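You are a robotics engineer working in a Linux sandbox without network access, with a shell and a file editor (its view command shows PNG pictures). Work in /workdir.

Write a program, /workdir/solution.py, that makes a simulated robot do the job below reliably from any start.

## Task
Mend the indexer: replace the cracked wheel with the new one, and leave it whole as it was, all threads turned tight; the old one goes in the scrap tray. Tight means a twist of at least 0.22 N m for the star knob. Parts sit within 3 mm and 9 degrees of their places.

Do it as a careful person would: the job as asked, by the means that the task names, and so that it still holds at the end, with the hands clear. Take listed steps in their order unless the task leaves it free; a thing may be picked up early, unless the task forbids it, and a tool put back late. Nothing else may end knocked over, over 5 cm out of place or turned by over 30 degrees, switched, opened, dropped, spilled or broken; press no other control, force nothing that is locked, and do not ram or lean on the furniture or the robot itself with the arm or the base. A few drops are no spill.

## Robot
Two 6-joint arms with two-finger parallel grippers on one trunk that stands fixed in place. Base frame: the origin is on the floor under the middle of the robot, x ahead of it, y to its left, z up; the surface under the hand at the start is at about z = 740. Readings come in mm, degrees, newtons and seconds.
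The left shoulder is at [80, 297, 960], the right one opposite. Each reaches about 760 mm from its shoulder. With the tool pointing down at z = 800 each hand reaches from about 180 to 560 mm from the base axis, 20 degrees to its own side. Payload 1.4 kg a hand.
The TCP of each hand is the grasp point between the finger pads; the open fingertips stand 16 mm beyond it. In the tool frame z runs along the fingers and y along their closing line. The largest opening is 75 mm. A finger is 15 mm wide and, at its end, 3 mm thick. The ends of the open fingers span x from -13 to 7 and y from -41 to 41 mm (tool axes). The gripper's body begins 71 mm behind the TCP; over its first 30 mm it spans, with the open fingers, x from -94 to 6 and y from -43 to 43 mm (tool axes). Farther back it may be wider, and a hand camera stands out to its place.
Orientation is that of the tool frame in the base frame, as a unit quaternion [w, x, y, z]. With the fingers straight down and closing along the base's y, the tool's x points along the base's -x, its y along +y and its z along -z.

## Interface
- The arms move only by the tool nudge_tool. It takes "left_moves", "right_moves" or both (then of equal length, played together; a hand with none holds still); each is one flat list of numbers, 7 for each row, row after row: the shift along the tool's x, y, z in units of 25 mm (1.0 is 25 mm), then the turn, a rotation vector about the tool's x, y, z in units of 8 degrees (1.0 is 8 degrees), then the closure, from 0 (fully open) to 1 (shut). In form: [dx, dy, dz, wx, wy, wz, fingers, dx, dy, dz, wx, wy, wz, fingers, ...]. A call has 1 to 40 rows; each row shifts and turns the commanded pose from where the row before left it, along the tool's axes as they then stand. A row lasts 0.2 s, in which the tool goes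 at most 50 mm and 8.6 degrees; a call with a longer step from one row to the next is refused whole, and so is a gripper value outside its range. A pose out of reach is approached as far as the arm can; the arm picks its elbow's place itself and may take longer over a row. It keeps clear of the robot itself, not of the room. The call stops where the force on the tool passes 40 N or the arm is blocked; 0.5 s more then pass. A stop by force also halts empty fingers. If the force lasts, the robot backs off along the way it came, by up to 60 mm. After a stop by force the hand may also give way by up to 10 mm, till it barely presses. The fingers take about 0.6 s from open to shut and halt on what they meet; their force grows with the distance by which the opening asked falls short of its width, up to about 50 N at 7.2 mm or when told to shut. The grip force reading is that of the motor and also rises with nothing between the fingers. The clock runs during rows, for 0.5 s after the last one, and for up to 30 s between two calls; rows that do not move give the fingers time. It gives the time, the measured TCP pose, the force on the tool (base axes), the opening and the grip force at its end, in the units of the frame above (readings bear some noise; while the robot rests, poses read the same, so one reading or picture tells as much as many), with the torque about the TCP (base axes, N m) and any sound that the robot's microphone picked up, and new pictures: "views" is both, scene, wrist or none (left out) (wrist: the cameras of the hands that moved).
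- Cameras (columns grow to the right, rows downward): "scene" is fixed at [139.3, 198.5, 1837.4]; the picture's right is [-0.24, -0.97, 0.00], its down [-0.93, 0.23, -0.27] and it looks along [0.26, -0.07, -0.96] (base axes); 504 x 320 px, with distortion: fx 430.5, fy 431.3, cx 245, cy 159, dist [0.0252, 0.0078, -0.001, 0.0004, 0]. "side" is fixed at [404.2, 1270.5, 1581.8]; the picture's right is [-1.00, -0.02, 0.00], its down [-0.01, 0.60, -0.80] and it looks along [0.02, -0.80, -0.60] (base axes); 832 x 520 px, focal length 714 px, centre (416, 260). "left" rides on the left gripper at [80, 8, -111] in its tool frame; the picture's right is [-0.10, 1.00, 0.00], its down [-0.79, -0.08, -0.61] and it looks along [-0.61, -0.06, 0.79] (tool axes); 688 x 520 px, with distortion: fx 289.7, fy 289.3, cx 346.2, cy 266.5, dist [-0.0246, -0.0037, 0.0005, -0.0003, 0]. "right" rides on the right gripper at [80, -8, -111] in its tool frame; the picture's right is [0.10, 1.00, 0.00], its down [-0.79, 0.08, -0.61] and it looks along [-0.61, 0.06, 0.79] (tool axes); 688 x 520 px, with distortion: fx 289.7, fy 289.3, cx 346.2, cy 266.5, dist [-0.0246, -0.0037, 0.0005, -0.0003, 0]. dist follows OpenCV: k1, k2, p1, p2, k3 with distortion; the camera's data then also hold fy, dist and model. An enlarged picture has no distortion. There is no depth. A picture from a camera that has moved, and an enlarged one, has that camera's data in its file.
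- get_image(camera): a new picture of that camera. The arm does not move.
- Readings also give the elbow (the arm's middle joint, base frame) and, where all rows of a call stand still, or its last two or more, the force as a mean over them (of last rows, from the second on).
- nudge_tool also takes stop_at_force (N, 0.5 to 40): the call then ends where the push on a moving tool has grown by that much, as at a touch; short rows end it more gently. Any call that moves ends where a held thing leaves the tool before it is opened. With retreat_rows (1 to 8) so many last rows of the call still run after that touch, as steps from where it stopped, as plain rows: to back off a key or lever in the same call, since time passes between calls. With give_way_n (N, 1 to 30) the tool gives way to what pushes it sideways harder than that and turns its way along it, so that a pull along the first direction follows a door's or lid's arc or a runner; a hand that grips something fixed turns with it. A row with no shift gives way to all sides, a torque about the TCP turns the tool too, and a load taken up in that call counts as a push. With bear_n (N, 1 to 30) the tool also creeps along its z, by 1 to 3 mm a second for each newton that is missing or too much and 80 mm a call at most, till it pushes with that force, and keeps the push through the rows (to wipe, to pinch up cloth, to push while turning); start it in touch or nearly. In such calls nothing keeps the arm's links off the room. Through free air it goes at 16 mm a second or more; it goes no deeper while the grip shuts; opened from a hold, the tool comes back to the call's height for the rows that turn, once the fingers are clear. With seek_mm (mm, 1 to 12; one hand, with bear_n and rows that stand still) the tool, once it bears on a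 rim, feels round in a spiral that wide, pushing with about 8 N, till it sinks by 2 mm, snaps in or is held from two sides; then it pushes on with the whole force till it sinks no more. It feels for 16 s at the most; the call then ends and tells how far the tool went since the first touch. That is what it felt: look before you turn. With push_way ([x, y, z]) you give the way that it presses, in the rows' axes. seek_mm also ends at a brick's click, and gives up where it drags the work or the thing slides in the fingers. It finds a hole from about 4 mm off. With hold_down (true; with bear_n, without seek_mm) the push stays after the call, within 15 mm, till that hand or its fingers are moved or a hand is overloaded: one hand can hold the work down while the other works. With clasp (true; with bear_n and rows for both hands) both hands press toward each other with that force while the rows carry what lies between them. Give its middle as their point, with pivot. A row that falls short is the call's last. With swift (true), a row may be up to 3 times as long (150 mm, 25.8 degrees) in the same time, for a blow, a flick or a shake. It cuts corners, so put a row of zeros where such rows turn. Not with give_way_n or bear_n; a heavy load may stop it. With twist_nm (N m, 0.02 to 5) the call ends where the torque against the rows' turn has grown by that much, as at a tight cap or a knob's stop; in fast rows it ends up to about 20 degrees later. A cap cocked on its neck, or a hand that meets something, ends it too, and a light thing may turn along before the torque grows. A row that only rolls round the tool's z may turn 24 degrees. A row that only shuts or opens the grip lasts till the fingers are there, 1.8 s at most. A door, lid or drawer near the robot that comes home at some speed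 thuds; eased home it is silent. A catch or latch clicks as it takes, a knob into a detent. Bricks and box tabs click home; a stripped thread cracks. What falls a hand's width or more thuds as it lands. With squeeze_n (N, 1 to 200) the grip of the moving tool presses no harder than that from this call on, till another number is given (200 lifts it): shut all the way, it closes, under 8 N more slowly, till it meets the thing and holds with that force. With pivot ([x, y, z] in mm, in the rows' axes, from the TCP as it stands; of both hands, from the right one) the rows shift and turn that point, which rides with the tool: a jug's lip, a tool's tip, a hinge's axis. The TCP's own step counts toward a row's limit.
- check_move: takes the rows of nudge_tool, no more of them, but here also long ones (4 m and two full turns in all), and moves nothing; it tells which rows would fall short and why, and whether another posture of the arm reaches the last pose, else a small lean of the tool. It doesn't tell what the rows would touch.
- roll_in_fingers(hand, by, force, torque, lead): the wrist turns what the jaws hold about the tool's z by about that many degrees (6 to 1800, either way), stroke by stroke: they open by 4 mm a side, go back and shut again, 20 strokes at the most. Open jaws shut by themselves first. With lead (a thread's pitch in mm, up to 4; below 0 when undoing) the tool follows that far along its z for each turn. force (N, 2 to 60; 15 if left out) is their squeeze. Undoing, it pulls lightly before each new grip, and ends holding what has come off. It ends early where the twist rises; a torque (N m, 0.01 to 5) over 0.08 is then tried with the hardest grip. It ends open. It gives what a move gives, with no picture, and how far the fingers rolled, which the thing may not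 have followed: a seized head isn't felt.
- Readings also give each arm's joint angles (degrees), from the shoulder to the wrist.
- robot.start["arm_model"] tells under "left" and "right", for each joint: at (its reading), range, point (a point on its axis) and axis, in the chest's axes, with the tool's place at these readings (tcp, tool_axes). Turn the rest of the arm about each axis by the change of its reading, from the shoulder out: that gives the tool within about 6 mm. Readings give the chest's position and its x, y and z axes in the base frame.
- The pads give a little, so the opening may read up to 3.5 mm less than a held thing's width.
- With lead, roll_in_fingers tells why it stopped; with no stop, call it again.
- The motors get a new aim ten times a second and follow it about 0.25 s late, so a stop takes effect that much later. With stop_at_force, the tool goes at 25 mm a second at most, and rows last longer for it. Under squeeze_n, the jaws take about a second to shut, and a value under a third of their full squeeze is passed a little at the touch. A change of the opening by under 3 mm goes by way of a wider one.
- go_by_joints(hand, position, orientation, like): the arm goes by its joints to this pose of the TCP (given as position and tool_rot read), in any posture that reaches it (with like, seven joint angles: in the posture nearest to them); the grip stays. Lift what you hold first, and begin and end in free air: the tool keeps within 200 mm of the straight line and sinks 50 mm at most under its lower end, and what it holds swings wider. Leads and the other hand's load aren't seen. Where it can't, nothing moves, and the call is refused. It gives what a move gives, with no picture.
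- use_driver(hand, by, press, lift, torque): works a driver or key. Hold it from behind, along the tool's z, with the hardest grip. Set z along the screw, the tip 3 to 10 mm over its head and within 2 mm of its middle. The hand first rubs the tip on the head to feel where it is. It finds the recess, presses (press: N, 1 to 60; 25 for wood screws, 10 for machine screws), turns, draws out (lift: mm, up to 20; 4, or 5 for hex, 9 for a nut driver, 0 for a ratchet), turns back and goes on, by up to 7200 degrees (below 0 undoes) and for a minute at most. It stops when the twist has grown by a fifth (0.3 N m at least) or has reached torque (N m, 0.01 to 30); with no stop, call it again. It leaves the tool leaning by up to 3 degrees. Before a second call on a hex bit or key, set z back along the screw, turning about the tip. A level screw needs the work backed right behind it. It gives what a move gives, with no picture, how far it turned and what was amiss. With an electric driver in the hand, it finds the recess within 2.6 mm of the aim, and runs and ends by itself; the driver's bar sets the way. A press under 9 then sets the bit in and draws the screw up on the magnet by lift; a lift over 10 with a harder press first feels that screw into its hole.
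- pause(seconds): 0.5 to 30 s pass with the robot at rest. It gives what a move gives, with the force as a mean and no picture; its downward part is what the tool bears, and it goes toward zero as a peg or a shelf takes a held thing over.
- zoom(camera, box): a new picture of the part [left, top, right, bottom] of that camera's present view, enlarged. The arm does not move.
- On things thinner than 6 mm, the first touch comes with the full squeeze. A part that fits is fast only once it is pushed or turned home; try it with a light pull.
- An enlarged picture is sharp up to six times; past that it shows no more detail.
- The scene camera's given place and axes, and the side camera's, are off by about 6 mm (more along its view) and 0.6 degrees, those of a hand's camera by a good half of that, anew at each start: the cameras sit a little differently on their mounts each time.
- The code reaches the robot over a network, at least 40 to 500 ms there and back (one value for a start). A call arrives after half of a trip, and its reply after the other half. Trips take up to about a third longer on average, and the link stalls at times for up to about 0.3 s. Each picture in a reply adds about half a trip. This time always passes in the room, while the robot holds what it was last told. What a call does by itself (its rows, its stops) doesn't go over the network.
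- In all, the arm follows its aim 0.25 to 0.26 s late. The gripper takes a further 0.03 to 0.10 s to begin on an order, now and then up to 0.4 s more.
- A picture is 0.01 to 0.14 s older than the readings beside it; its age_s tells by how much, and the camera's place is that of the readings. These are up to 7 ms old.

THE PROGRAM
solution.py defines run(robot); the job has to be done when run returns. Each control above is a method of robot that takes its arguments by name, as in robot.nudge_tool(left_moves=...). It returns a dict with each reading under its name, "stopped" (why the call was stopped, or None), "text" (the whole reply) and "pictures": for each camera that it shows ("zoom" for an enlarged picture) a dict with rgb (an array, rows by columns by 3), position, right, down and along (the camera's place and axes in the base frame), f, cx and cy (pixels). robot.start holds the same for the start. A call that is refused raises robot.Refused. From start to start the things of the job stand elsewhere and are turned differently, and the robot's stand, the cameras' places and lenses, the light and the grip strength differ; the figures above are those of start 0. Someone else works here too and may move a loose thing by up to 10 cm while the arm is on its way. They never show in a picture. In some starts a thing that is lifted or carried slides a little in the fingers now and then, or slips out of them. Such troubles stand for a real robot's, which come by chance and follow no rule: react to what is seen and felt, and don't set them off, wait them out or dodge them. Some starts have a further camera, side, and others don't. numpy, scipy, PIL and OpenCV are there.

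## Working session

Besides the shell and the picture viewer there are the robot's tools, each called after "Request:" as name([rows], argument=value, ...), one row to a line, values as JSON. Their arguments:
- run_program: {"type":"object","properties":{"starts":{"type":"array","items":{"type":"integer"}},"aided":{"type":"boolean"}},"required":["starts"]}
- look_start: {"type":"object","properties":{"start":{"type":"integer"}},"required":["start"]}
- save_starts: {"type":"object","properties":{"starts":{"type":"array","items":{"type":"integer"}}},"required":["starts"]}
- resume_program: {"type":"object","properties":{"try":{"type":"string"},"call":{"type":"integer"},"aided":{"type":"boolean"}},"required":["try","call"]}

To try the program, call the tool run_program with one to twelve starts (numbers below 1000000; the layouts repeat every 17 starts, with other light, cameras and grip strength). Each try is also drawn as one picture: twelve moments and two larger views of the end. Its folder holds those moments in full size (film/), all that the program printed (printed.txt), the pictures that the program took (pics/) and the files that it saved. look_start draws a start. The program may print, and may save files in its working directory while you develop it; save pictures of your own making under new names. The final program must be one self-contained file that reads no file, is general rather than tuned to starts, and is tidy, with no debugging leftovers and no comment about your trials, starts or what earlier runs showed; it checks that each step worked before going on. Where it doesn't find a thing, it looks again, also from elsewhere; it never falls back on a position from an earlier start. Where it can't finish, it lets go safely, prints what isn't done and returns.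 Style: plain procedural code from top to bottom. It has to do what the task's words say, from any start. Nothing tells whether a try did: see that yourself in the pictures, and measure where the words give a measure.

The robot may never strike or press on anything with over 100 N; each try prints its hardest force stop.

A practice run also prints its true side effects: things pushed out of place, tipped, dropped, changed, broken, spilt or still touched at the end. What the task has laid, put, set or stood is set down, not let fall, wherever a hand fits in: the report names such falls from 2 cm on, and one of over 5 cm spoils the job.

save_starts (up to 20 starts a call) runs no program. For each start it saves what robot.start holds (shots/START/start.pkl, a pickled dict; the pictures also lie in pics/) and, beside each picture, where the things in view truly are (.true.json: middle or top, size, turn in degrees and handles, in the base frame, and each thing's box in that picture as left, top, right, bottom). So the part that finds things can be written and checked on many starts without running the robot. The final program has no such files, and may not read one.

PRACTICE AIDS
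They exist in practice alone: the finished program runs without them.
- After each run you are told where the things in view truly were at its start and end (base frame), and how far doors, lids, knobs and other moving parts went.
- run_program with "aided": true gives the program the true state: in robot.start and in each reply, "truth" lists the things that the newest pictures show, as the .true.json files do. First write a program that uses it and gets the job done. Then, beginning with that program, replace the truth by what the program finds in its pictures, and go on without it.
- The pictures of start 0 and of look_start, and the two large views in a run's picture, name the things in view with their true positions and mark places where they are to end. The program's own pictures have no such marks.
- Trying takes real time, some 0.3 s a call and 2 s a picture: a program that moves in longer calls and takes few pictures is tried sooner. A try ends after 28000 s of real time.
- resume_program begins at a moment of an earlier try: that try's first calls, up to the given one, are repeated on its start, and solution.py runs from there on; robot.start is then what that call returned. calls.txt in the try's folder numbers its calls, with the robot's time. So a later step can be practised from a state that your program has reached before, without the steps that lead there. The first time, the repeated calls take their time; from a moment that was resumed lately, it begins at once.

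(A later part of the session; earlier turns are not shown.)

```bash
cd /workdir && ls src dev && wc -l src/*.py && cat src/a_head.py src/b_shapes.py
```

```text
dev:
around.sh
ba1.py
ba2.py
common.py
dims.py
drops.py
e1.py
e2.py
e3.py
e4.py
e5.py
e6.py
e7.py
e8.py
e9.py
ed.py
edge0.py
fing1.py
full.py
hooks.py
knob1.py
lg.py
lib0.py
mk.sh
mont.py
names.py
off.py
old
plot.py
probe_reach.py
resume.sh
smoke.py
st.py
tset.py
vis0.py

src:
a_head.py
b_shapes.py
c_arm.py
d_fit.py
e_find.py
f_bench.py
g_handle.py
h_job.py
   92 src/a_head.py
  108 src/b_shapes.py
  226 src/c_arm.py
  239 src/d_fit.py
   92 src/e_find.py
  305 src/f_bench.py
  318 src/g_handle.py
  301 src/h_job.py
 1681 total
"""Mend the indexer: take the stack off the shaft, scrap the cracked wheel, build it up again.

Lengths are in mm and angles in degrees. A pose is a 4 x 4 matrix. A part's origin is the
middle of its underside. The arms read some degrees wrong, so every look through a hand's
camera fits edge models of the things in view and corrects that arm's calibration too.
"""
from functools import cache, partial

import cv2
import numpy as np
from numpy.linalg import inv, norm
from scipy.spatial.transform import Rotation

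TABLE = 740.0


class Trouble(Exception):
    """A step did not work."""


class Record:
    """A few named fields."""

    def __init__(self, **fields):
        vars(self).update(fields)


# ---------------------------------------------------------------- poses

def frame(place=(0, 0, 0), turn=(0, 0, 0)):
    pose = np.eye(4)
    pose[:3, :3] = cv2.Rodrigues(np.radians(np.array(turn, float)))[0]
    pose[:3, 3] = place
    return pose


def upright(x, y, z, yaw=0.0):
    return frame((x, y, z), (0, 0, yaw))


def raised(pose, height):
    return frame((0, 0, height)) @ pose


def turn_of(matrix):
    return Rotation.from_matrix(matrix[:3, :3]).as_rotvec(degrees=True)


def yaw_of(pose):
    return np.degrees(np.arctan2(pose[1, 0], pose[0, 0]))


def tilt_of(pose):
    return np.degrees(np.arccos(np.clip(pose[2, 2], -1, 1)))


def heading(yaw):
    return np.array([np.cos(np.radians(yaw)), np.sin(np.radians(yaw))])


def wrap(angle, period=360.0):
    return (angle + period / 2) % period - period / 2


def carry(pose, points):
    return np.asarray(points, float) @ pose[:3, :3].T + pose[:3, 3]


def difference(goal, pose):
    """Shift and turn from pose to goal, in base axes."""
    return np.r_[goal[:3, 3] - pose[:3, 3], turn_of(goal[:3, :3] @ pose[:3, :3].T)]


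def displaced(pose, change):
    moved = frame(turn=change[3:]) @ pose
    moved[:3, 3] = pose[:3, 3] + change[:3]
    return moved


def pointing_down(place, yaw, lean=0.0):
    """Tool pose whose camera looks toward yaw, the fingers leaning that way by lean."""
    return frame(place, (0, 0, yaw)) @ frame(turn=(0, 180 - lean, 0))


def facing(tool):
    return np.degrees(np.arctan2(-tool[1, 0], -tool[0, 0]))


def levelled(pose):
    return upright(*pose[:3, 3], yaw_of(pose))


# ---------------------------------------------------------------- shapes

LEANS = (0, 8, 16, 24, -12, 32, -24)  # of the tool in a grip


def arc(radius, start=0.0, end=360.0, count=36, centre=(0, 0)):
    angle = np.radians(np.linspace(start, end, count, endpoint=False))
    return radius * np.c_[np.cos(angle), np.sin(angle)] + centre


def polyline(corners, spacing):
    corners = np.array(corners, float)
    return np.vstack([np.linspace(a, b, max(2, round(norm(b - a) / spacing)), endpoint=False)
                      for a, b in zip(corners, corners[1:])])


def rectangle(width, depth, centre=(0, 0), spacing=8.0):
    corners = np.array([[1, -1], [1, 1], [-1, 1], [-1, -1], [1, -1]]) * [width / 2, depth / 2]
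    return polyline(corners + centre, spacing)


def fourfold(quarter):
    return np.vstack([quarter @ upright(0, 0, 0, 90 * k)[:2, :2].T for k in range(4)])


def edges_of(outline, *heights):
    """Edge samples [x, y, z, direction] along a closed outline at each height."""
    ahead = np.roll(outline, -1, 0)
    along = (ahead - outline) / norm(ahead - outline, axis=1, keepdims=True)
    ones = np.ones(len(outline))
    return np.vstack([np.c_[(outline + ahead) / 2, z * ones, along, 0 * ones] for z in heights])


def edge_between(a, b, count):
    a, b = np.array(a, float), np.array(b, float)
    share = (np.arange(count)[:, None] + 0.5) / count
    return np.c_[a + (b - a) * share, np.tile((b - a) / norm(b - a), (count, 1))]


def prism(outline, bottom, top, hole=None):
    """An upright solid with its plan, to tell what it hides, and a map of distances from it; 4 cells a mm."""
    corner = outline.min(0) - 25
    plan = np.zeros(((outline.max(0) + 25 - corner) * 4).astype(int)[::-1], np.uint8)
    cv2.fillPoly(plan, [np.round((outline - corner) * 4).astype(np.int32)], 1)
    beside = cv2.distanceTransform(1 - plan, cv2.DIST_L2, 3) / 4
    if hole is not None:
        cv2.fillPoly(plan, [np.round((hole - corner) * 4).astype(np.int32)], 0)
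    return Record(plan=cv2.erode(plan, np.ones((4, 4), np.uint8)), beside=beside, corner=corner,
                  bottom=bottom, top=top, outline=outline)


def shape_of(layers, hole, height, period, marks=(), width=0, grip=0, aside=0, yaws=range(0, 360, 15), leans=LEANS):
    """A part of layers (outline, bottom, top), maybe with a hole; it looks the same every period degrees.

    It is gripped across width, with the TCP at the height grip and aside from its middle, facing one of yaws.
    """
    edges = [edges_of(*layer) for layer in layers] + list(marks) + ([] if hole is None else [edges_of(hole, height)])
    return Record(edges=np.vstack(edges), solids=[prism(*layer, hole) for layer in layers], height=height,
                  period=period, radius=max(norm(layer[0], axis=1).max() for layer in layers),
                  width=width, grip=grip, aside=aside, yaws=yaws, leans=leans)


def base_shape():
    plate, sensor, shaft = rectangle(189, 149), rectangle(23.8, 13.6, (0, 66), 4), rectangle(12, 12, spacing=3)
    corners = [(x, y) for x in (-1, 1) for y in (-1, 1)]
    edges = [edges_of(plate, 13), edges_of(sensor, 110), edges_of(shaft, 50, 106), edges_of(arc(3, count=12), 133)]
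    edges += [edges_of(arc(4.4, count=10, centre=(83.1 * x, 63.7 * y)), 16) for x, y in corners]
    edges += [edge_between((6 * x, 6 * y, 52), (6 * x, 6 * y, 106), 12) for x, y in corners]
    solids = [prism(plate, 0, 13), prism(rectangle(66, 66), 13, 44), prism(rectangle(56, 30, (58, 0)), 14, 44),
              prism(sensor, 98, 110), prism(arc(4, centre=(0, 66)), 13, 98),
              prism(shaft, 46, 106), prism(arc(4), 106, 132)]
    return Record(edges=np.vstack(edges), solids=solids, height=133.0, period=360.0, radius=121.0)


def finger_shape(gap):
    edges = []
    for side in (1, -1):
        for a, b, count in (((6.5, 2.6, 10.6), (6.5, 6.6, -11.4), 12), ((6.5, 8.2, -16.4), (6.5, 16.7, -36.4), 8),
                            ((6.5, 0.4, 12.9), (6.5, 1.4, 12.9), 4), ((-10.6, 0, 9.6), (-28.6, 0, -16.4), 12)):
            ends = (np.array([a, b]) + [0, gap / 2, 0]) * [1, side, 1]
            edges.append(edge_between(*ends, count))
    return Record(edges=np.vstack(edges), solids=[])


WHEEL_OUTLINE = fourfold(np.vstack([arc(19.5, 279.8, 80.2, 14, (45, 0)), arc(52, 21.7, 68.3, 10)]))
CAM_OUTLINE = fourfold(np.vstack([polyline([(13.2, -7), (24.1, -6.4), (24.1, 6.4), (13.2, 7)], 3),
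                                  arc(14.95, 28, 62, 3)]))
KNOB_OUTLINE = arc(1, count=48) * (19.85 + 1.2 * np.cos(np.radians(np.arange(48) * 45)))[:, None]
SQUARE_HOLE = rectangle(12.7, 12.7, spacing=3)

BASE = base_shape()
WHEEL = shape_of([(WHEEL_OUTLINE, 0, 7.3), (arc(16.9), 7.3, 18.3)], SQUARE_HOLE, 19, 90, width=34, grip=25)
SPACER = shape_of([(arc(14.5), 0.2, 11.4)], arc(9.9, count=24), 12, 0, width=29, grip=20)
CAM = shape_of([(CAM_OUTLINE, 0, 9.6)], SQUARE_HOLE * 1.03, 10, 90, width=48, grip=17, yaws=range(0, 360, 90))
WASHER = shape_of([(arc(16), 0.2, 7.3)], arc(5.5, count=18), 8, 0, width=32, grip=18)
KNOB = shape_of([(KNOB_OUTLINE, 4.6, 17.6)], arc(4.9, count=18), 19, 60, [edges_of(arc(8.6, count=24), 19)],
                width=41, grip=19)
TRAY = shape_of([(rectangle(170, 170), 0, 28)], None, 28, 90)

# The parts that have a wrong way up, as they lie on their backs.
WHEEL_BACK = shape_of([(WHEEL_OUTLINE, 11.7, 19), (arc(16.9), 0.7, 11.7)], SQUARE_HOLE, 19, 90,
                      width=41, grip=23, aside=47, yaws=range(45, 360, 90))
KNOB_BACK = shape_of([(KNOB_OUTLINE, 1.4, 14.4), (arc(8.6, count=24), 14.4, 19)], arc(4.9, count=18), 19, 60,
                     width=41, grip=17.5, leans=(36, 26))
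RIGHTED = {WHEEL_BACK: WHEEL, KNOB_BACK: KNOB}
OTHER_SIDE = {WHEEL: WHEEL_BACK, KNOB: KNOB_BACK, **RIGHTED}
```

```bash
cd /workdir && cat src/c_arm.py
```

```text
# ---------------------------------------------------------------- arms

REAL_JOINTS = [0, 1, 3, 4, 5, 6]
JOINT_FRICTION = np.array([0.3, 1.15, 0.7, 0.45, 0.55, 0.6])
JOINT_RESOLUTION = np.array([0.08, 0.15, 0.12, 0.12, 0.12, 0.25])
CAMERA_MOUNTS = {"left": frame((80.3, 8.1, -111), (-28.45, -31.39, 91.75)),
                 "right": frame((80.3, -8.0, -111.2), (-30.55, -27.74, 81.09))}
# A calibration is: six joint offsets, a shift of the stand, shift and turn of the camera's mount.
CALIBRATION_SPREAD = np.array([5, 1, 1, 3, 3, 3, 30, 30, 3, 3, 3, 4, 0.4, 0.4, 0.4])
FULL_GAP = 75.0


def make_hand(robot, name):
    model, chest = robot.start["arm_model"][name], np.array(robot.start["chest position"])
    hand = Record(robot=robot, name=name, closure=0.0, load=None, hue=None, calibrated=False, refused=[],
                  friction=JOINT_FRICTION,
                  zero=np.array(model["at"])[REAL_JOINTS], limits=np.array(model["range"])[REAL_JOINTS],
                  points=np.array(model["point"])[REAL_JOINTS] + chest, axes=np.array(model["axis"])[REAL_JOINTS],
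                  home=frame(model["tcp"] + chest, turn_of(np.array(model["tool_axes"]).T)),
                  calibration=np.zeros(15), doubt=np.diag(CALIBRATION_SPREAD ** 2))
    hand.joints = hand.zero
    take_reading(hand, robot.start)
    hand.aim = hand.joints
    return hand


def forward(hand, joints):
    """Tool pose of the arm model, and how it changes with each joint."""
    pose, axes, points = np.eye(4), [], []
    for axis, point, angle in zip(hand.axes, hand.points, joints - hand.zero):
        axes.append(pose[:3, :3] @ axis)
        points.append(carry(pose, point))
        swing = frame(turn=axis * angle)
        swing[:3, 3] = point - swing[:3, :3] @ point
        pose = pose @ swing
    pose = pose @ hand.home
    return pose, np.c_[np.radians(np.cross(axes, pose[:3, 3] - points)), axes].T


def inverse(hand, goal, joints):
    """Joints of the arm model for a tool pose, and whether they reach it."""
    for _ in range(16):
        pose, jacobian = forward(hand, joints)
        miss = difference(goal, pose)
        if norm(miss) < 0.005:
            return joints, True
        step = np.linalg.solve(jacobian.T @ jacobian + 1e-4 * np.eye(6), jacobian.T @ miss)
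        joints = joints + step * min(1, 20 / abs(step).max())
    return joints, False


def tool_pose(hand, calibration=None):
    """Where the tool truly is."""
    calibration = hand.calibration if calibration is None else calibration
    return frame(calibration[6:9]) @ forward(hand, hand.joints + calibration[:6])[0]


def mount_pose(hand, calibration=None):
    calibration = hand.calibration if calibration is None else calibration
    return displaced(CAMERA_MOUNTS[hand.name], calibration[9:])


def camera_pose(hand):
    return tool_pose(hand) @ mount_pose(hand)


def bearing_of(hand, place):
    return np.degrees(np.arctan2(place[1] - hand.points[0, 1], place[0] - hand.points[0, 0]))


def reach_to(hand, places):
    return norm(places - hand.points[0, :2], axis=-1)


def joints_for(hand, goal, near=None):
    """Joint readings that put the tool truly at goal, or None if it is out of reach."""
    if near is None:
        bearing = bearing_of(hand, goal[:2, 3])
        roll = wrap(facing(goal) - bearing)
        near = np.array([bearing * hand.axes[0, 2], 30, 90, 55, 90, roll * hand.axes[5, 2]])
    offsets = hand.calibration[:6]
    joints, reached = inverse(hand, frame(-hand.calibration[6:9]) @ goal, near + offsets)
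    joints = joints - offsets
    return joints if reached and joint_room(hand, joints) > 0 else None


def joint_room(hand, joints):
    """Degrees left to the nearest joint limit; a stretched elbow counts as a limit."""
    return min((joints - hand.limits[:, 0] - 1).min(), (hand.limits[:, 1] - 1 - joints).min(), (joints[2] - 24) / 2)


def room_at(hand, goal):
    """The joints' room at goal; below zero if it is out of reach or near a pose that the robot has refused."""
    near = [difference(goal, pose) for pose in hand.refused]
    if reach_to(hand, goal[:2, 3]) > 640 or any(norm(d[:3]) < 30 and norm(d[3:]) < 22 for d in near):
        return -1.0
    joints = joints_for(hand, goal)
    early_stop = np.array([0, 0, 0, 2 * max(hand.calibration[3], 0), 0, 0])  # of a wrist that reads too little
    return -1.0 if joints is None else joint_room(hand, joints + early_stop)


def within_reach(hand, goal):
    """The goal, drawn toward the arm's stand as far as is needed to reach it."""
    inward = hand.points[0, :2] - goal[:2, 3]
    for back in range(0, 300, 10):
        pose = frame((*inward * back / norm(inward), 0)) @ goal
        if room_at(hand, pose) > 1:
            return pose
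    raise Trouble(f"the {hand.name} hand cannot get near {goal[:3, 3].round()}")


def take_reading(hand, reply):
    w, x, y, z = reply[hand.name + "_tool_rot"]
    pose = frame(reply[hand.name + "_position"], Rotation.from_quat([x, y, z, w]).as_rotvec(degrees=True))
    joints = inverse(hand, pose, np.array(reply[hand.name + "_joint angles"])[REAL_JOINTS])[0]
    swing = min(abs(joints - hand.joints).max(), 40)
    drift = np.r_[np.full(6, 0.03 + 0.005 * swing), np.full(3, 0.15 + 0.02 * swing), np.zeros(6)]
    hand.doubt = hand.doubt + np.diag(drift ** 2)
    hand.joints, hand.gap, hand.reply = joints, reply[hand.name + "_finger_gap"], reply
    return reply


def send(hand, aims, **options):
    """Command a list of joint aims, one row each, and return the last reply."""
    rows, pose, scale = [], forward(hand, hand.aim)[0], 3 if options.get("swift") else 1
    for aim in aims:
        start, change = pose, difference(forward(hand, aim)[0], pose)
        count = int(max(norm(change[:3]) / 48, norm(change[3:]) / 8.3) / scale) + 1
        for k in range(1, count + 1):
            ahead = displaced(start, change * k / count)
            step = inv(pose) @ ahead
            rows.append(np.round([*step[:3, 3] / 25, *turn_of(step) / 8, hand.closure], 5))
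            pose = ahead
    for first in range(0, len(rows), 40):
        moves = {hand.name + "_moves": np.ravel(rows[first:first + 40]).tolist()}
        reply = take_reading(hand, hand.robot.nudge_tool(**moves, **options))
        refused = "out of reach" in reply["text"]
        hand.aim = hand.joints if reply["stopped"] or refused else aims[-1]
        if reply["stopped"] or refused:
            break
    if hand.load and hand.gap < hand.load.shape.width - 8:
        hand.load.lost = True
        raise Trouble(f"the {disown(hand).name} slipped out of the {hand.name} hand")
    if refused and norm(difference(pose, forward(hand, hand.joints)[0])) > 15:
        hand.refused.append(tool_pose(hand) @ inv(forward(hand, hand.joints)[0]) @ pose)
        raise Trouble(f"the {hand.name} hand falls short of {pose[:3, 3].round()}")
    return reply


def disown(hand):
    """Note that the hand's load is no longer in it."""
    part, hand.load = hand.load, None
    part.pose, part.held = tool_pose(hand) @ part.pose, False
    return part


def follow(hand, path, free=True, **options):
    """Run along joint readings, leading each joint by its friction; in free air, learn from the miss."""
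    aims, way, anchor, before = [], np.zeros(6), hand.joints, hand.joints
    for joints in [*path, path[-1]]:
        moving = abs(joints - anchor) > JOINT_RESOLUTION
        way, anchor = np.where(moving, np.sign(joints - anchor), way), np.where(moving, joints, anchor)
        aims.append(joints + way * hand.friction)
    reply = send(hand, aims, **options)
    if free and not reply["stopped"]:
        short = (path[-1] - hand.joints) * abs(way)
        slight = np.clip(short, -2, 2)
        hand.aim = hand.aim - short + np.where(abs(path[-1] - before) > 3, 0.3, 0.55) * slight
        hand.friction = np.clip(hand.friction + 0.15 * way * slight, 0.6 * JOINT_FRICTION, 1.6 * JOINT_FRICTION)
    return reply


def eased(rows):
    """Shares of the way for about so many rows, with a soft start and end."""
    count = int(rows * 1.15) + 1
    shares = np.arange(1, count + 1) / count
    return np.minimum(shares - np.sin(2 * np.pi * shares) * min(0.1, 0.4 / count), 1)


def path_through(hand, goals, step=30.0, turn=7.0):
    """Joint readings along straight lines through tool poses."""
    poses = [tool_pose(hand), *goals]
    changes = [difference(b, a) for a, b in zip(poses, goals)]
    marks = np.cumsum([0] + [max(norm(c[:3]) / step, norm(c[3:]) / turn, 1e-6) for c in changes])
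    path = [hand.joints]
    for at in marks[-1] * eased(marks[-1]):
        leg = min(np.searchsorted(marks, at), len(goals)) - 1
        pose = displaced(poses[leg], changes[leg] * (at - marks[leg]) / (marks[leg + 1] - marks[leg]))
        joints = joints_for(hand, pose, path[-1])
        if joints is None:
            raise Trouble(f"the {hand.name} hand cannot reach {pose[:3, 3].round()}")
        path.append(joints)
    return path[1:]


def move(hand, *goals, step=30.0, turn=7.0, free=True, **options):
    if turn > 8:
        options["swift"] = True
    return follow(hand, path_through(hand, goals, step, turn), free, **options)


def travel(hand, goal):
    """Swing to goal by the joints, which arches the path; both ends must be above the things on the table."""
    end = joints_for(hand, goal)
    if end is None:
        raise Trouble(f"the {hand.name} hand cannot reach {goal[:3, 3].round()}")
    swing = end - hand.joints
    rows = max(norm(goal[:3, 3] - tool_pose(hand)[:3, 3]) / 30, abs(swing[5] - swing[0]) / 6.5, abs(swing).max() / 7)
    return follow(hand, [hand.joints + share * swing for share in eased(rows)])


def settle(hand, goal, across, upright_by, tries):
    """Correct the tool's pose in free air until it is close to goal."""
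    for attempt in range(tries + 1):
        miss = difference(goal, tool_pose(hand))
        close = norm(miss[:2]) < across and abs(miss[2]) < upright_by and norm(miss[3:]) < 0.4 * (1 + across)
        if close or attempt == tries:
            return close
        move(hand, goal, step=8)


def set_gap(hand, gap, **options):
    hand.closure = float(np.clip(1 - gap / FULL_GAP, 0, 1))
    return send(hand, [hand.aim], **options)
```

```bash
cd /workdir && cat src/d_fit.py src/e_find.py
```

```text
# ---------------------------------------------------------------- fitting edge models to pictures

def project(picture, points):
    """Pixels of points given in the camera's frame."""
    depth = np.maximum(points[..., 2], 1.0)
    x, y = points[..., 0] / depth, points[..., 1] / depth
    if picture.get("dist") is not None:
        k1, k2, p1, p2, k3 = picture["dist"]
        r2 = np.minimum(x * x + y * y, 3.0)
        gain = 1 + r2 * (k1 + r2 * (k2 + r2 * k3))
        x, y = x * gain + 2 * p1 * x * y + p2 * (r2 + 2 * x * x), y * gain + p1 * (r2 + 2 * y * y) + 2 * p2 * x * y
    return np.stack([picture["cx"] - 0.5 + picture["f"] * x,
                     picture["cy"] - 0.5 + picture.get("fy", picture["f"]) * y], -1)


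def sample(image, pixels):
    pixels = pixels.astype(np.float32)
    return cv2.remap(image, pixels[..., 0], pixels[..., 1], cv2.INTER_LINEAR, borderMode=cv2.BORDER_REPLICATE)


def prepared(hand, picture):
    """The picture with smoothed tones, tints (log of red and blue to green, log brightness) and a hand mask."""
    picture = dict(picture)
    picture["tones"] = cv2.GaussianBlur(16 * np.sqrt(picture["rgb"].astype(np.float32)), (0, 0), 0.8)
    red, green, blue = np.moveaxis(np.log((picture["tones"] / 16) ** 2 + 8), -1, 0)
    picture["tints"] = np.dstack([red - green, blue - green, (red + green + blue) / 3])
    covered = np.zeros(picture["rgb"].shape[:2], np.uint8)
    tip, knee, root = (-4, 3.5, 14), (-33, 8.5, -14), (-85, 29, -62)
    blocks = [[(x, y, z) for x in (-95, 10) for y in (-66, 66) for z in (-58, -100)]]
    for side in (1, -1):
        for levels in ((tip, knee), (knee, root)):
            blocks.append([(x, side * (hand.gap / 2 + y), z) for back, thick, z in levels
                           for x in (back, 7.5) for y in (-1, thick)])
    for block in blocks:
        corners = project(picture, carry(inv(mount_pose(hand)), block))
        cv2.fillConvexPoly(covered, cv2.convexHull(np.clip(corners, -9999, 9999).astype(np.int32)), 1)
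    picture["covered"] = covered
    return picture


def photograph(hand):
    """A picture from the hand's camera, once the arm has come to rest."""
    return prepared(hand, send(hand, [hand.aim], views="wrist")["pictures"][hand.name])


def enlarge(hand, points):
    """An enlarged picture that holds these points."""
    whole = hand.robot.start["pictures"][hand.name]
    size = np.array(whole["rgb"].shape[1::-1], float)
    pixels = np.clip(project(whole, carry(inv(camera_pose(hand)), points)), 0, size)
    half = size / 2 * np.clip((np.ptp(pixels, axis=0) / size).max(), 0.2, 0.98)
    middle = np.clip((pixels.min(0) + pixels.max(0)) / 2, half + 0.5, size - half - 0.5)
    reply = hand.robot.zoom(camera=hand.name, box=[*(middle - half).tolist(), *(middle + half).tolist()])
    return prepared(hand, reply["pictures"]["zoom"])


def hidden_by(solid, points, eye):
    rays = eye - points
    span = np.c_[solid.bottom + 0.4 - points[:, 2], solid.top - 0.4 - points[:, 2]] / (rays[:, 2:] + 1e-9)
    span = np.sort(np.clip(span, 0, 1), 1)
    along = span[:, :1] + np.diff(span) * np.linspace(0, 1, 10)
    cells = np.round((points[:, None, :2] + along[..., None] * rays[:, None, :2] - solid.corner) * 4)
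    cells = np.clip(cells, 0, np.array(solid.plan.shape[::-1]) - 1).astype(int)
    return solid.plan[cells[..., 1], cells[..., 0]].any(1) & (span[:, 1] > span[:, 0])


def in_camera(hand, things, calibration=None):
    """Pose of each thing in the camera's frame; a held thing's own pose is in the tool's frame."""
    from_tool = inv(mount_pose(hand, calibration))
    from_base = from_tool @ inv(tool_pose(hand, calibration))
    return [(from_tool if thing.held else from_base) @ thing.pose for thing in things]


def visible_edges(picture, things, poses, index):
    """Edge samples of one thing that the picture should show."""
    edges = things[index].shape.edges
    points = carry(poses[index], edges[:, :3])
    pixels = np.round(project(picture, points)).astype(int)
    height, width = picture["rgb"].shape[:2]
    shown = (points[:, 2] > 25) & (pixels > 4).all(1) & (pixels < [width - 5, height - 5]).all(1)
    if things[index].shape.solids:
        shown[shown] = picture["covered"][pixels[shown, 1], pixels[shown, 0]] == 0
        for thing, pose in zip(things, poses):
            back = inv(pose)
            for solid in thing.shape.solids:
                shown[shown] = ~hidden_by(solid, carry(back, points[shown]), back[:3, 3])
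    return edges[shown]


def pixels_and_normals(picture, pose, edges):
    pixels = project(picture, carry(pose, edges[:, :3]))
    along = project(picture, carry(pose, edges[:, :3] + 0.1 * edges[:, 3:])) - pixels
    return pixels, along[..., ::-1] * [1, -1] / (norm(along, axis=-1, keepdims=True) + 1e-9)


def nearest_edge(picture, pixels, normals, reach):
    """Distance along each normal to the likeliest edge within reach, and that edge's contrast."""
    offsets = np.arange(-np.ceil(reach) - 1, np.ceil(reach) + 1.1, 0.5)
    line = pixels[:, None] + offsets[:, None] * normals[:, None]
    sideways = (normals[:, ::-1] * [1, -1])[:, None]
    profile = sum(sample(picture["tones"], line + k * sideways) for k in (-2, 0, 2)) / 3
    slope = norm(profile[:, 2:] - profile[:, :-2], axis=2)
    left, middle, right, offsets = slope[:, :-2], slope[:, 1:-1], slope[:, 2:], offsets[2:-2]
    peaks = middle * ((middle >= left) & (middle > right))
    best = (np.arange(len(pixels)), np.argmax(np.sqrt(peaks) * np.exp(-0.85 * (offsets / reach) ** 2), 1))
    bend = np.minimum(left[best] - 2 * middle[best] + right[best], -1e-6)
    return offsets[best[1]] + np.clip(0.25 * (left[best] - right[best]) / bend, -0.5, 0.5), peaks[best]


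def fit(hand, pictures, things, reaches=(3, 2, 1.2, 0.8)):
    """Adjust the hand's calibration and the things' poses, each within its spread, to the pictures.

    Each thing gets .match, the share of its visible edges that were found, and .seen, their number.
    """
    count = len(hand.calibration)
    first = [thing.pose for thing in things]
    spread = np.concatenate([thing.spread for thing in things]).astype(float)
    free = np.r_[np.ones(count, bool), spread > 0]
    prior = np.diag(np.r_[np.zeros(count), 1 / np.maximum(spread, 1e-3) ** 2])
    prior[:count, :count] = inv(hand.doubt)
    prior = prior[np.ix_(free, free)]
    change = np.zeros(len(free))

    def poses_at(values):
        for k, thing in enumerate(things):
            own = values[count + 6 * k:][:6]
            thing.pose = first[k] @ frame(own[:3], own[3:])
        return in_camera(hand, things, hand.calibration + values[:count])

    for reach in reaches:
        nudged = [poses_at(change + 0.01 * unit) for unit in np.eye(len(free))[free]]
        poses = poses_at(change)
        misses, slopes, scales, owners, shown = [], [], [], [], np.zeros(len(things))
        for picture in pictures:
            for k, pose in enumerate(poses):
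                edges = visible_edges(picture, things, poses, k)
                if len(edges) < 4:
                    continue
                per_mm = picture["f"] / carry(pose, edges[:, :3])[:, 2].mean()
                pixels, normals = pixels_and_normals(picture, pose, edges)
                miss, contrast = nearest_edge(picture, pixels, normals, max(2.5, reach * per_mm))
                slope = [((project(picture, carry(other[k], edges[:, :3])) - pixels) * normals).sum(1) / 0.01
                         for other in nudged]
                found = contrast > 2.5
                shown[k] += len(edges)
                misses.append(miss[found])
                slopes.append(np.transpose(slope)[found])
                scales.append(np.full(found.sum(), 0.35 + 0.2 * reach * per_mm))
                owners.append(np.full(found.sum(), k))
        if not misses:
            break
        miss, slope, scale, owner = (np.concatenate(v) for v in (misses, slopes, scales, owners))
        step = np.zeros(free.sum())
        for widen in (3, 2, 1.4, 1, 1):
            weight = 1 / (1 + ((miss - slope @ step) / (widen * scale)) ** 2) ** 2 / (3 * scale) ** 2
            information = prior + slope.T @ (weight[:, None] * slope)
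            step = np.linalg.solve(information, slope.T @ (weight * miss) - prior @ change[free])
        change[free] += step
    poses_at(change)
    for k, thing in enumerate(things):
        thing.seen = int((abs(miss - slope @ step) < 1.5 * scale)[owner == k].sum()) if misses else 0
        thing.match = thing.seen / max(shown[k], 1)
    if misses:
        hand.calibration = hand.calibration + change[:count]
        hand.doubt = inv(information)[:count, :count]


def edge_tensor(tones, blur):
    """Smoothed products xx, xy and yy of the slopes of the tones."""
    sigma = max(0.5 * blur, 0.3)
    tones = cv2.GaussianBlur(tones, (0, 0), sigma)
    dx, dy = (cv2.Sobel(tones, cv2.CV_32F, *order) * (1 + sigma) / 8 for order in ((1, 0), (0, 1)))
    return cv2.GaussianBlur(np.dstack([(dx * dx).sum(2), (dx * dy).sum(2), (dy * dy).sum(2)]), (0, 0), sigma)


def edge_scores(picture, edges, poses, blur):
    """How well the edge samples lie on the picture's edges, for each of many poses in the camera."""
    tensor = edge_tensor(picture["tones"], blur)
    pixels, normals = (np.array(v) for v in zip(*[pixels_and_normals(picture, pose, edges) for pose in poses]))
    xx, xy, yy = np.moveaxis(sample(tensor, pixels), -1, 0)
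    across = xx * normals[..., 0] ** 2 + 2 * xy * normals[..., 0] * normals[..., 1] + yy * normals[..., 1] ** 2
    sharp = np.sqrt(np.maximum(across, 0)) - np.sqrt(np.maximum(xx + yy - across, 0))
    return (sharp / (np.sqrt(xx + yy) + 4)).mean(1)


def grid(*axes):
    return np.stack(np.meshgrid(*axes), -1).reshape(-1, len(axes))


def spaced(span, step):
    return step * np.arange(-(span // step), span // step + 1)


def scan(hand, picture, things, changes, spacing):
    """Give the first thing the best of several trial changes: along the tool's axes if held, else its own."""
    thing, poses = things[0], in_camera(hand, things)
    edges = visible_edges(picture, things, poses, 0)
    if len(edges) > 8:
        steps = [frame(change[:3], change[3:]) for change in changes]
        trials = [step @ thing.pose if thing.held else thing.pose @ step for step in steps]
        viewer = poses[0] @ inv(thing.pose)
        blur = 0.5 * spacing * picture["f"] / poses[0][2, 3]
        thing.pose = trials[np.argmax(edge_scores(picture, edges, [viewer @ trial for trial in trials], blur))]


def realign(hand, picture, things, pivot, changes, spacing):
    """Correct the calibration coarsely: try changes about a pivot on all things that are not held."""
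    poses, edges = in_camera(hand, things), []
    for k, thing in enumerate(things):
        if not thing.held:
            own = visible_edges(picture, things, poses, k)
            edges.append(np.c_[carry(thing.pose, own[:, :3]), own[:, 3:] @ thing.pose[:3, :3].T])
    edges, camera = np.vstack(edges), camera_pose(hand)
    if len(edges) > 20:
        views = [inv(camera) @ pivot @ frame(change[:3], change[3:]) @ inv(pivot) for change in changes]
        blur = 0.6 * spacing * picture["f"] / norm(camera[:3, 3] - edges[:, :3].mean(0))
        best = np.argmax(edge_scores(picture, edges[::2], views, blur))
        if norm(changes[best]) > spacing:
            slope = np.transpose([difference(tool_pose(hand, hand.calibration + unit) @ mount_pose(hand), camera)
                                  for unit in np.eye(len(hand.calibration))[:9]])
            gain = hand.doubt[:9, :9] @ slope.T
            hand.calibration[:9] += gain @ np.linalg.solve(slope @ gain, difference(inv(views[best]), camera))


def calibrate_camera(hand):
    """Find where the camera sits relative to the open fingers."""
    fingers = Record(shape=finger_shape(hand.gap), pose=np.eye(4), held=True, spread=np.zeros(6))
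    corners = grid([6.5], [-62, 62], [32, -40])
    picture = enlarge(hand, carry(tool_pose(hand), corners))
    scan(hand, picture, [fingers], grid(spaced(6, 2), spaced(9, 1.5), spaced(14, 2), [0], [0], [0]), 1.5)
    before = hand.calibration.copy(), hand.doubt
    hand.calibration[9:12] -= fingers.pose[:3, 3]
    fingers.pose = np.eye(4)
    fit(hand, [picture], [fingers], (2, 1.5, 1, 0.6))
    if fingers.match < 0.8:
        hand.calibration, hand.doubt = before
    return fingers.match >= 0.8


# ---------------------------------------------------------------- finding things

# Tints relative to the table's, and how much they vary.
PURPLE = (0.22, 0.42, -0.15), (0.13, 0.18, 0.6)
RED = (1.15, -0.17, -0.55), (0.4, 0.2, 0.6)
ORANGE = (0.95, -0.85, -0.2), (0.35, 0.4, 0.7)
GREEN = (-0.45, -0.5, -0.3), (0.22, 0.2, 0.6)
BRASS = (0.38, -0.6, -0.1), (0.17, 0.25, 0.6)
TAN = (0.22, -0.32, 0.2), (0.13, 0.14, 0.5)
WHITE = (0.13, -0.12, 0.42), (0.12, 0.1, 0.22)
GREY = (0.14, -0.06, -0.05), (0.08, 0.09, 0.4)
BLACK = (0.16, -0.07, -1.0), (0.16, 0.16, 0.45)

CELL = 4.0
CELLS = np.stack(np.meshgrid(np.arange(100, 860, CELL), np.arange(-560, 900, CELL)), -1)


def placed(hand, thing):
    return tool_pose(hand) @ thing.pose if thing.held else thing.pose


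def top_view(hand, picture, places, height, screens=()):
    """Pixels of places on a level plane, and which of them show from near by, past the load and other screens."""
    spots = np.insert(places, 2, height, axis=-1)
    points = carry(inv(camera_pose(hand)), spots)
    pixels = project(picture, points)
    shown = (points[..., 2] > 0.45 * norm(points, axis=-1)) & (norm(points, axis=-1) < 620)
    shown &= (pixels > 1).all(-1) & (pixels < np.array(picture["rgb"].shape[1::-1]) - 2).all(-1)
    shown &= sample(picture["covered"], pixels) == 0
    for thing in [*screens, *([hand.load] if hand.load else [])]:
        back, hidden = inv(placed(hand, thing)), np.zeros(shown.shape, np.uint8)
        for solid in thing.shape.solids:
            hidden[shown] |= hidden_by(solid, carry(back, spots[shown]), (back @ camera_pose(hand))[:3, 3])
        shown &= cv2.dilate(hidden, np.ones((7, 7))) == 0
    return pixels, shown


def table_tint(hand, picture):
    """Tint of the bare table: a hand's first picture fixes the hue, each picture the brightness."""
    pixels, shown = top_view(hand, picture, CELLS, TABLE)
    tints = sample(picture["tints"], pixels)[shown]
    if hand.hue is None:
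        dull = tints[norm(tints[:, :2], axis=1) < 0.35]
        hand.hue = np.median(dull[dull[:, 1] - dull[:, 0] >= np.median(dull[:, 1] - dull[:, 0]), :2], 0)
        for _ in range(3):
            hand.hue = np.median(dull[norm(dull[:, :2] - hand.hue, axis=1) < 0.08, :2], 0)
    bare = norm(tints[:, :2] - hand.hue, axis=1) < 0.06
    return np.r_[hand.hue, np.median(tints[bare if bare.any() else ~bare, 2])]


def likeness(hand, picture, colour):
    usual, spread = colour
    return np.exp(-0.5 * (((picture["tints"] - table_tint(hand, picture) - usual) / spread) ** 2).sum(2)).astype("f")


def sightings(hand, picture, thing, level, near, span):
    """The likeliest upright poses, with scores, of a thing standing on a level within span of a place."""
    shape, solid = thing.shape, thing.shape.solids[0]
    cell = max(shape.radius / 22, 1.0)
    steps = np.arange(-span - shape.radius, span + shape.radius, cell)
    places = np.stack(np.meshgrid(steps, steps), -1) + near
    pixels, shown = top_view(hand, picture, places, level + solid.top)
    shown = shown.astype(np.float32)
    coloured = sample(likeness(hand, picture, thing.colour), pixels) * shown
    xx, xy, yy = np.moveaxis(edge_tensor(sample(picture["tones"], pixels), 2.0), -1, 0)
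    fade = cv2.erode(shown, np.ones((5, 5))) / (xx + yy + 5 * np.sqrt(xx + yy) + 1e-3)
    middle = int(shape.radius * 1.3 / cell)
    offsets = cell * (np.stack(np.meshgrid(*[np.arange(2 * middle + 1)] * 2), -1) - middle)
    best, best_yaw = np.zeros(shown.shape), np.zeros(shown.shape)
    for yaw in np.arange(0, max(shape.period, 1), 6.0):
        turn = upright(0, 0, 0, yaw)[:2, :2].T
        outline = solid.outline @ turn / cell + middle
        inside, along, across = np.zeros((3, 2 * middle + 1, 2 * middle + 1), np.float32)
        cv2.fillPoly(inside, [np.round(outline).astype(np.int32)], 1)
        around = cv2.dilate(inside, np.ones((9, 9))) - inside
        inside *= sample(solid.plan, (offsets @ turn.T - solid.corner) * 4)
        rim = edges_of(outline, 0)
        columns, rows = np.round(rim[:, :2]).astype(int).T
        along[rows, columns], across[rows, columns] = rim[:, 4] ** 2 - rim[:, 3] ** 2, -2 * rim[:, 3] * rim[:, 4]
        edged = cv2.filter2D((xx - yy) * fade, -1, along) + cv2.filter2D(2 * xy * fade, -1, across)
        filled, spilt = (cv2.filter2D(coloured, -1, area) / np.maximum(cv2.filter2D(shown, -1, area), 0.6 * area.sum())
                         for area in (inside, around))
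        score = np.sqrt(np.maximum(filled, 0)) * (filled - spilt + edged / len(rim))
        best, best_yaw = np.maximum(best, score), np.where(score > best, yaw, best_yaw)
    found = []
    for _ in range(3):
        peak = np.unravel_index(np.argmax(best), best.shape)
        found.append((best[peak], upright(*places[peak], level, best_yaw[peak])))
        best[norm(places - places[peak], axis=-1) < shape.radius] = 0
    return found
```

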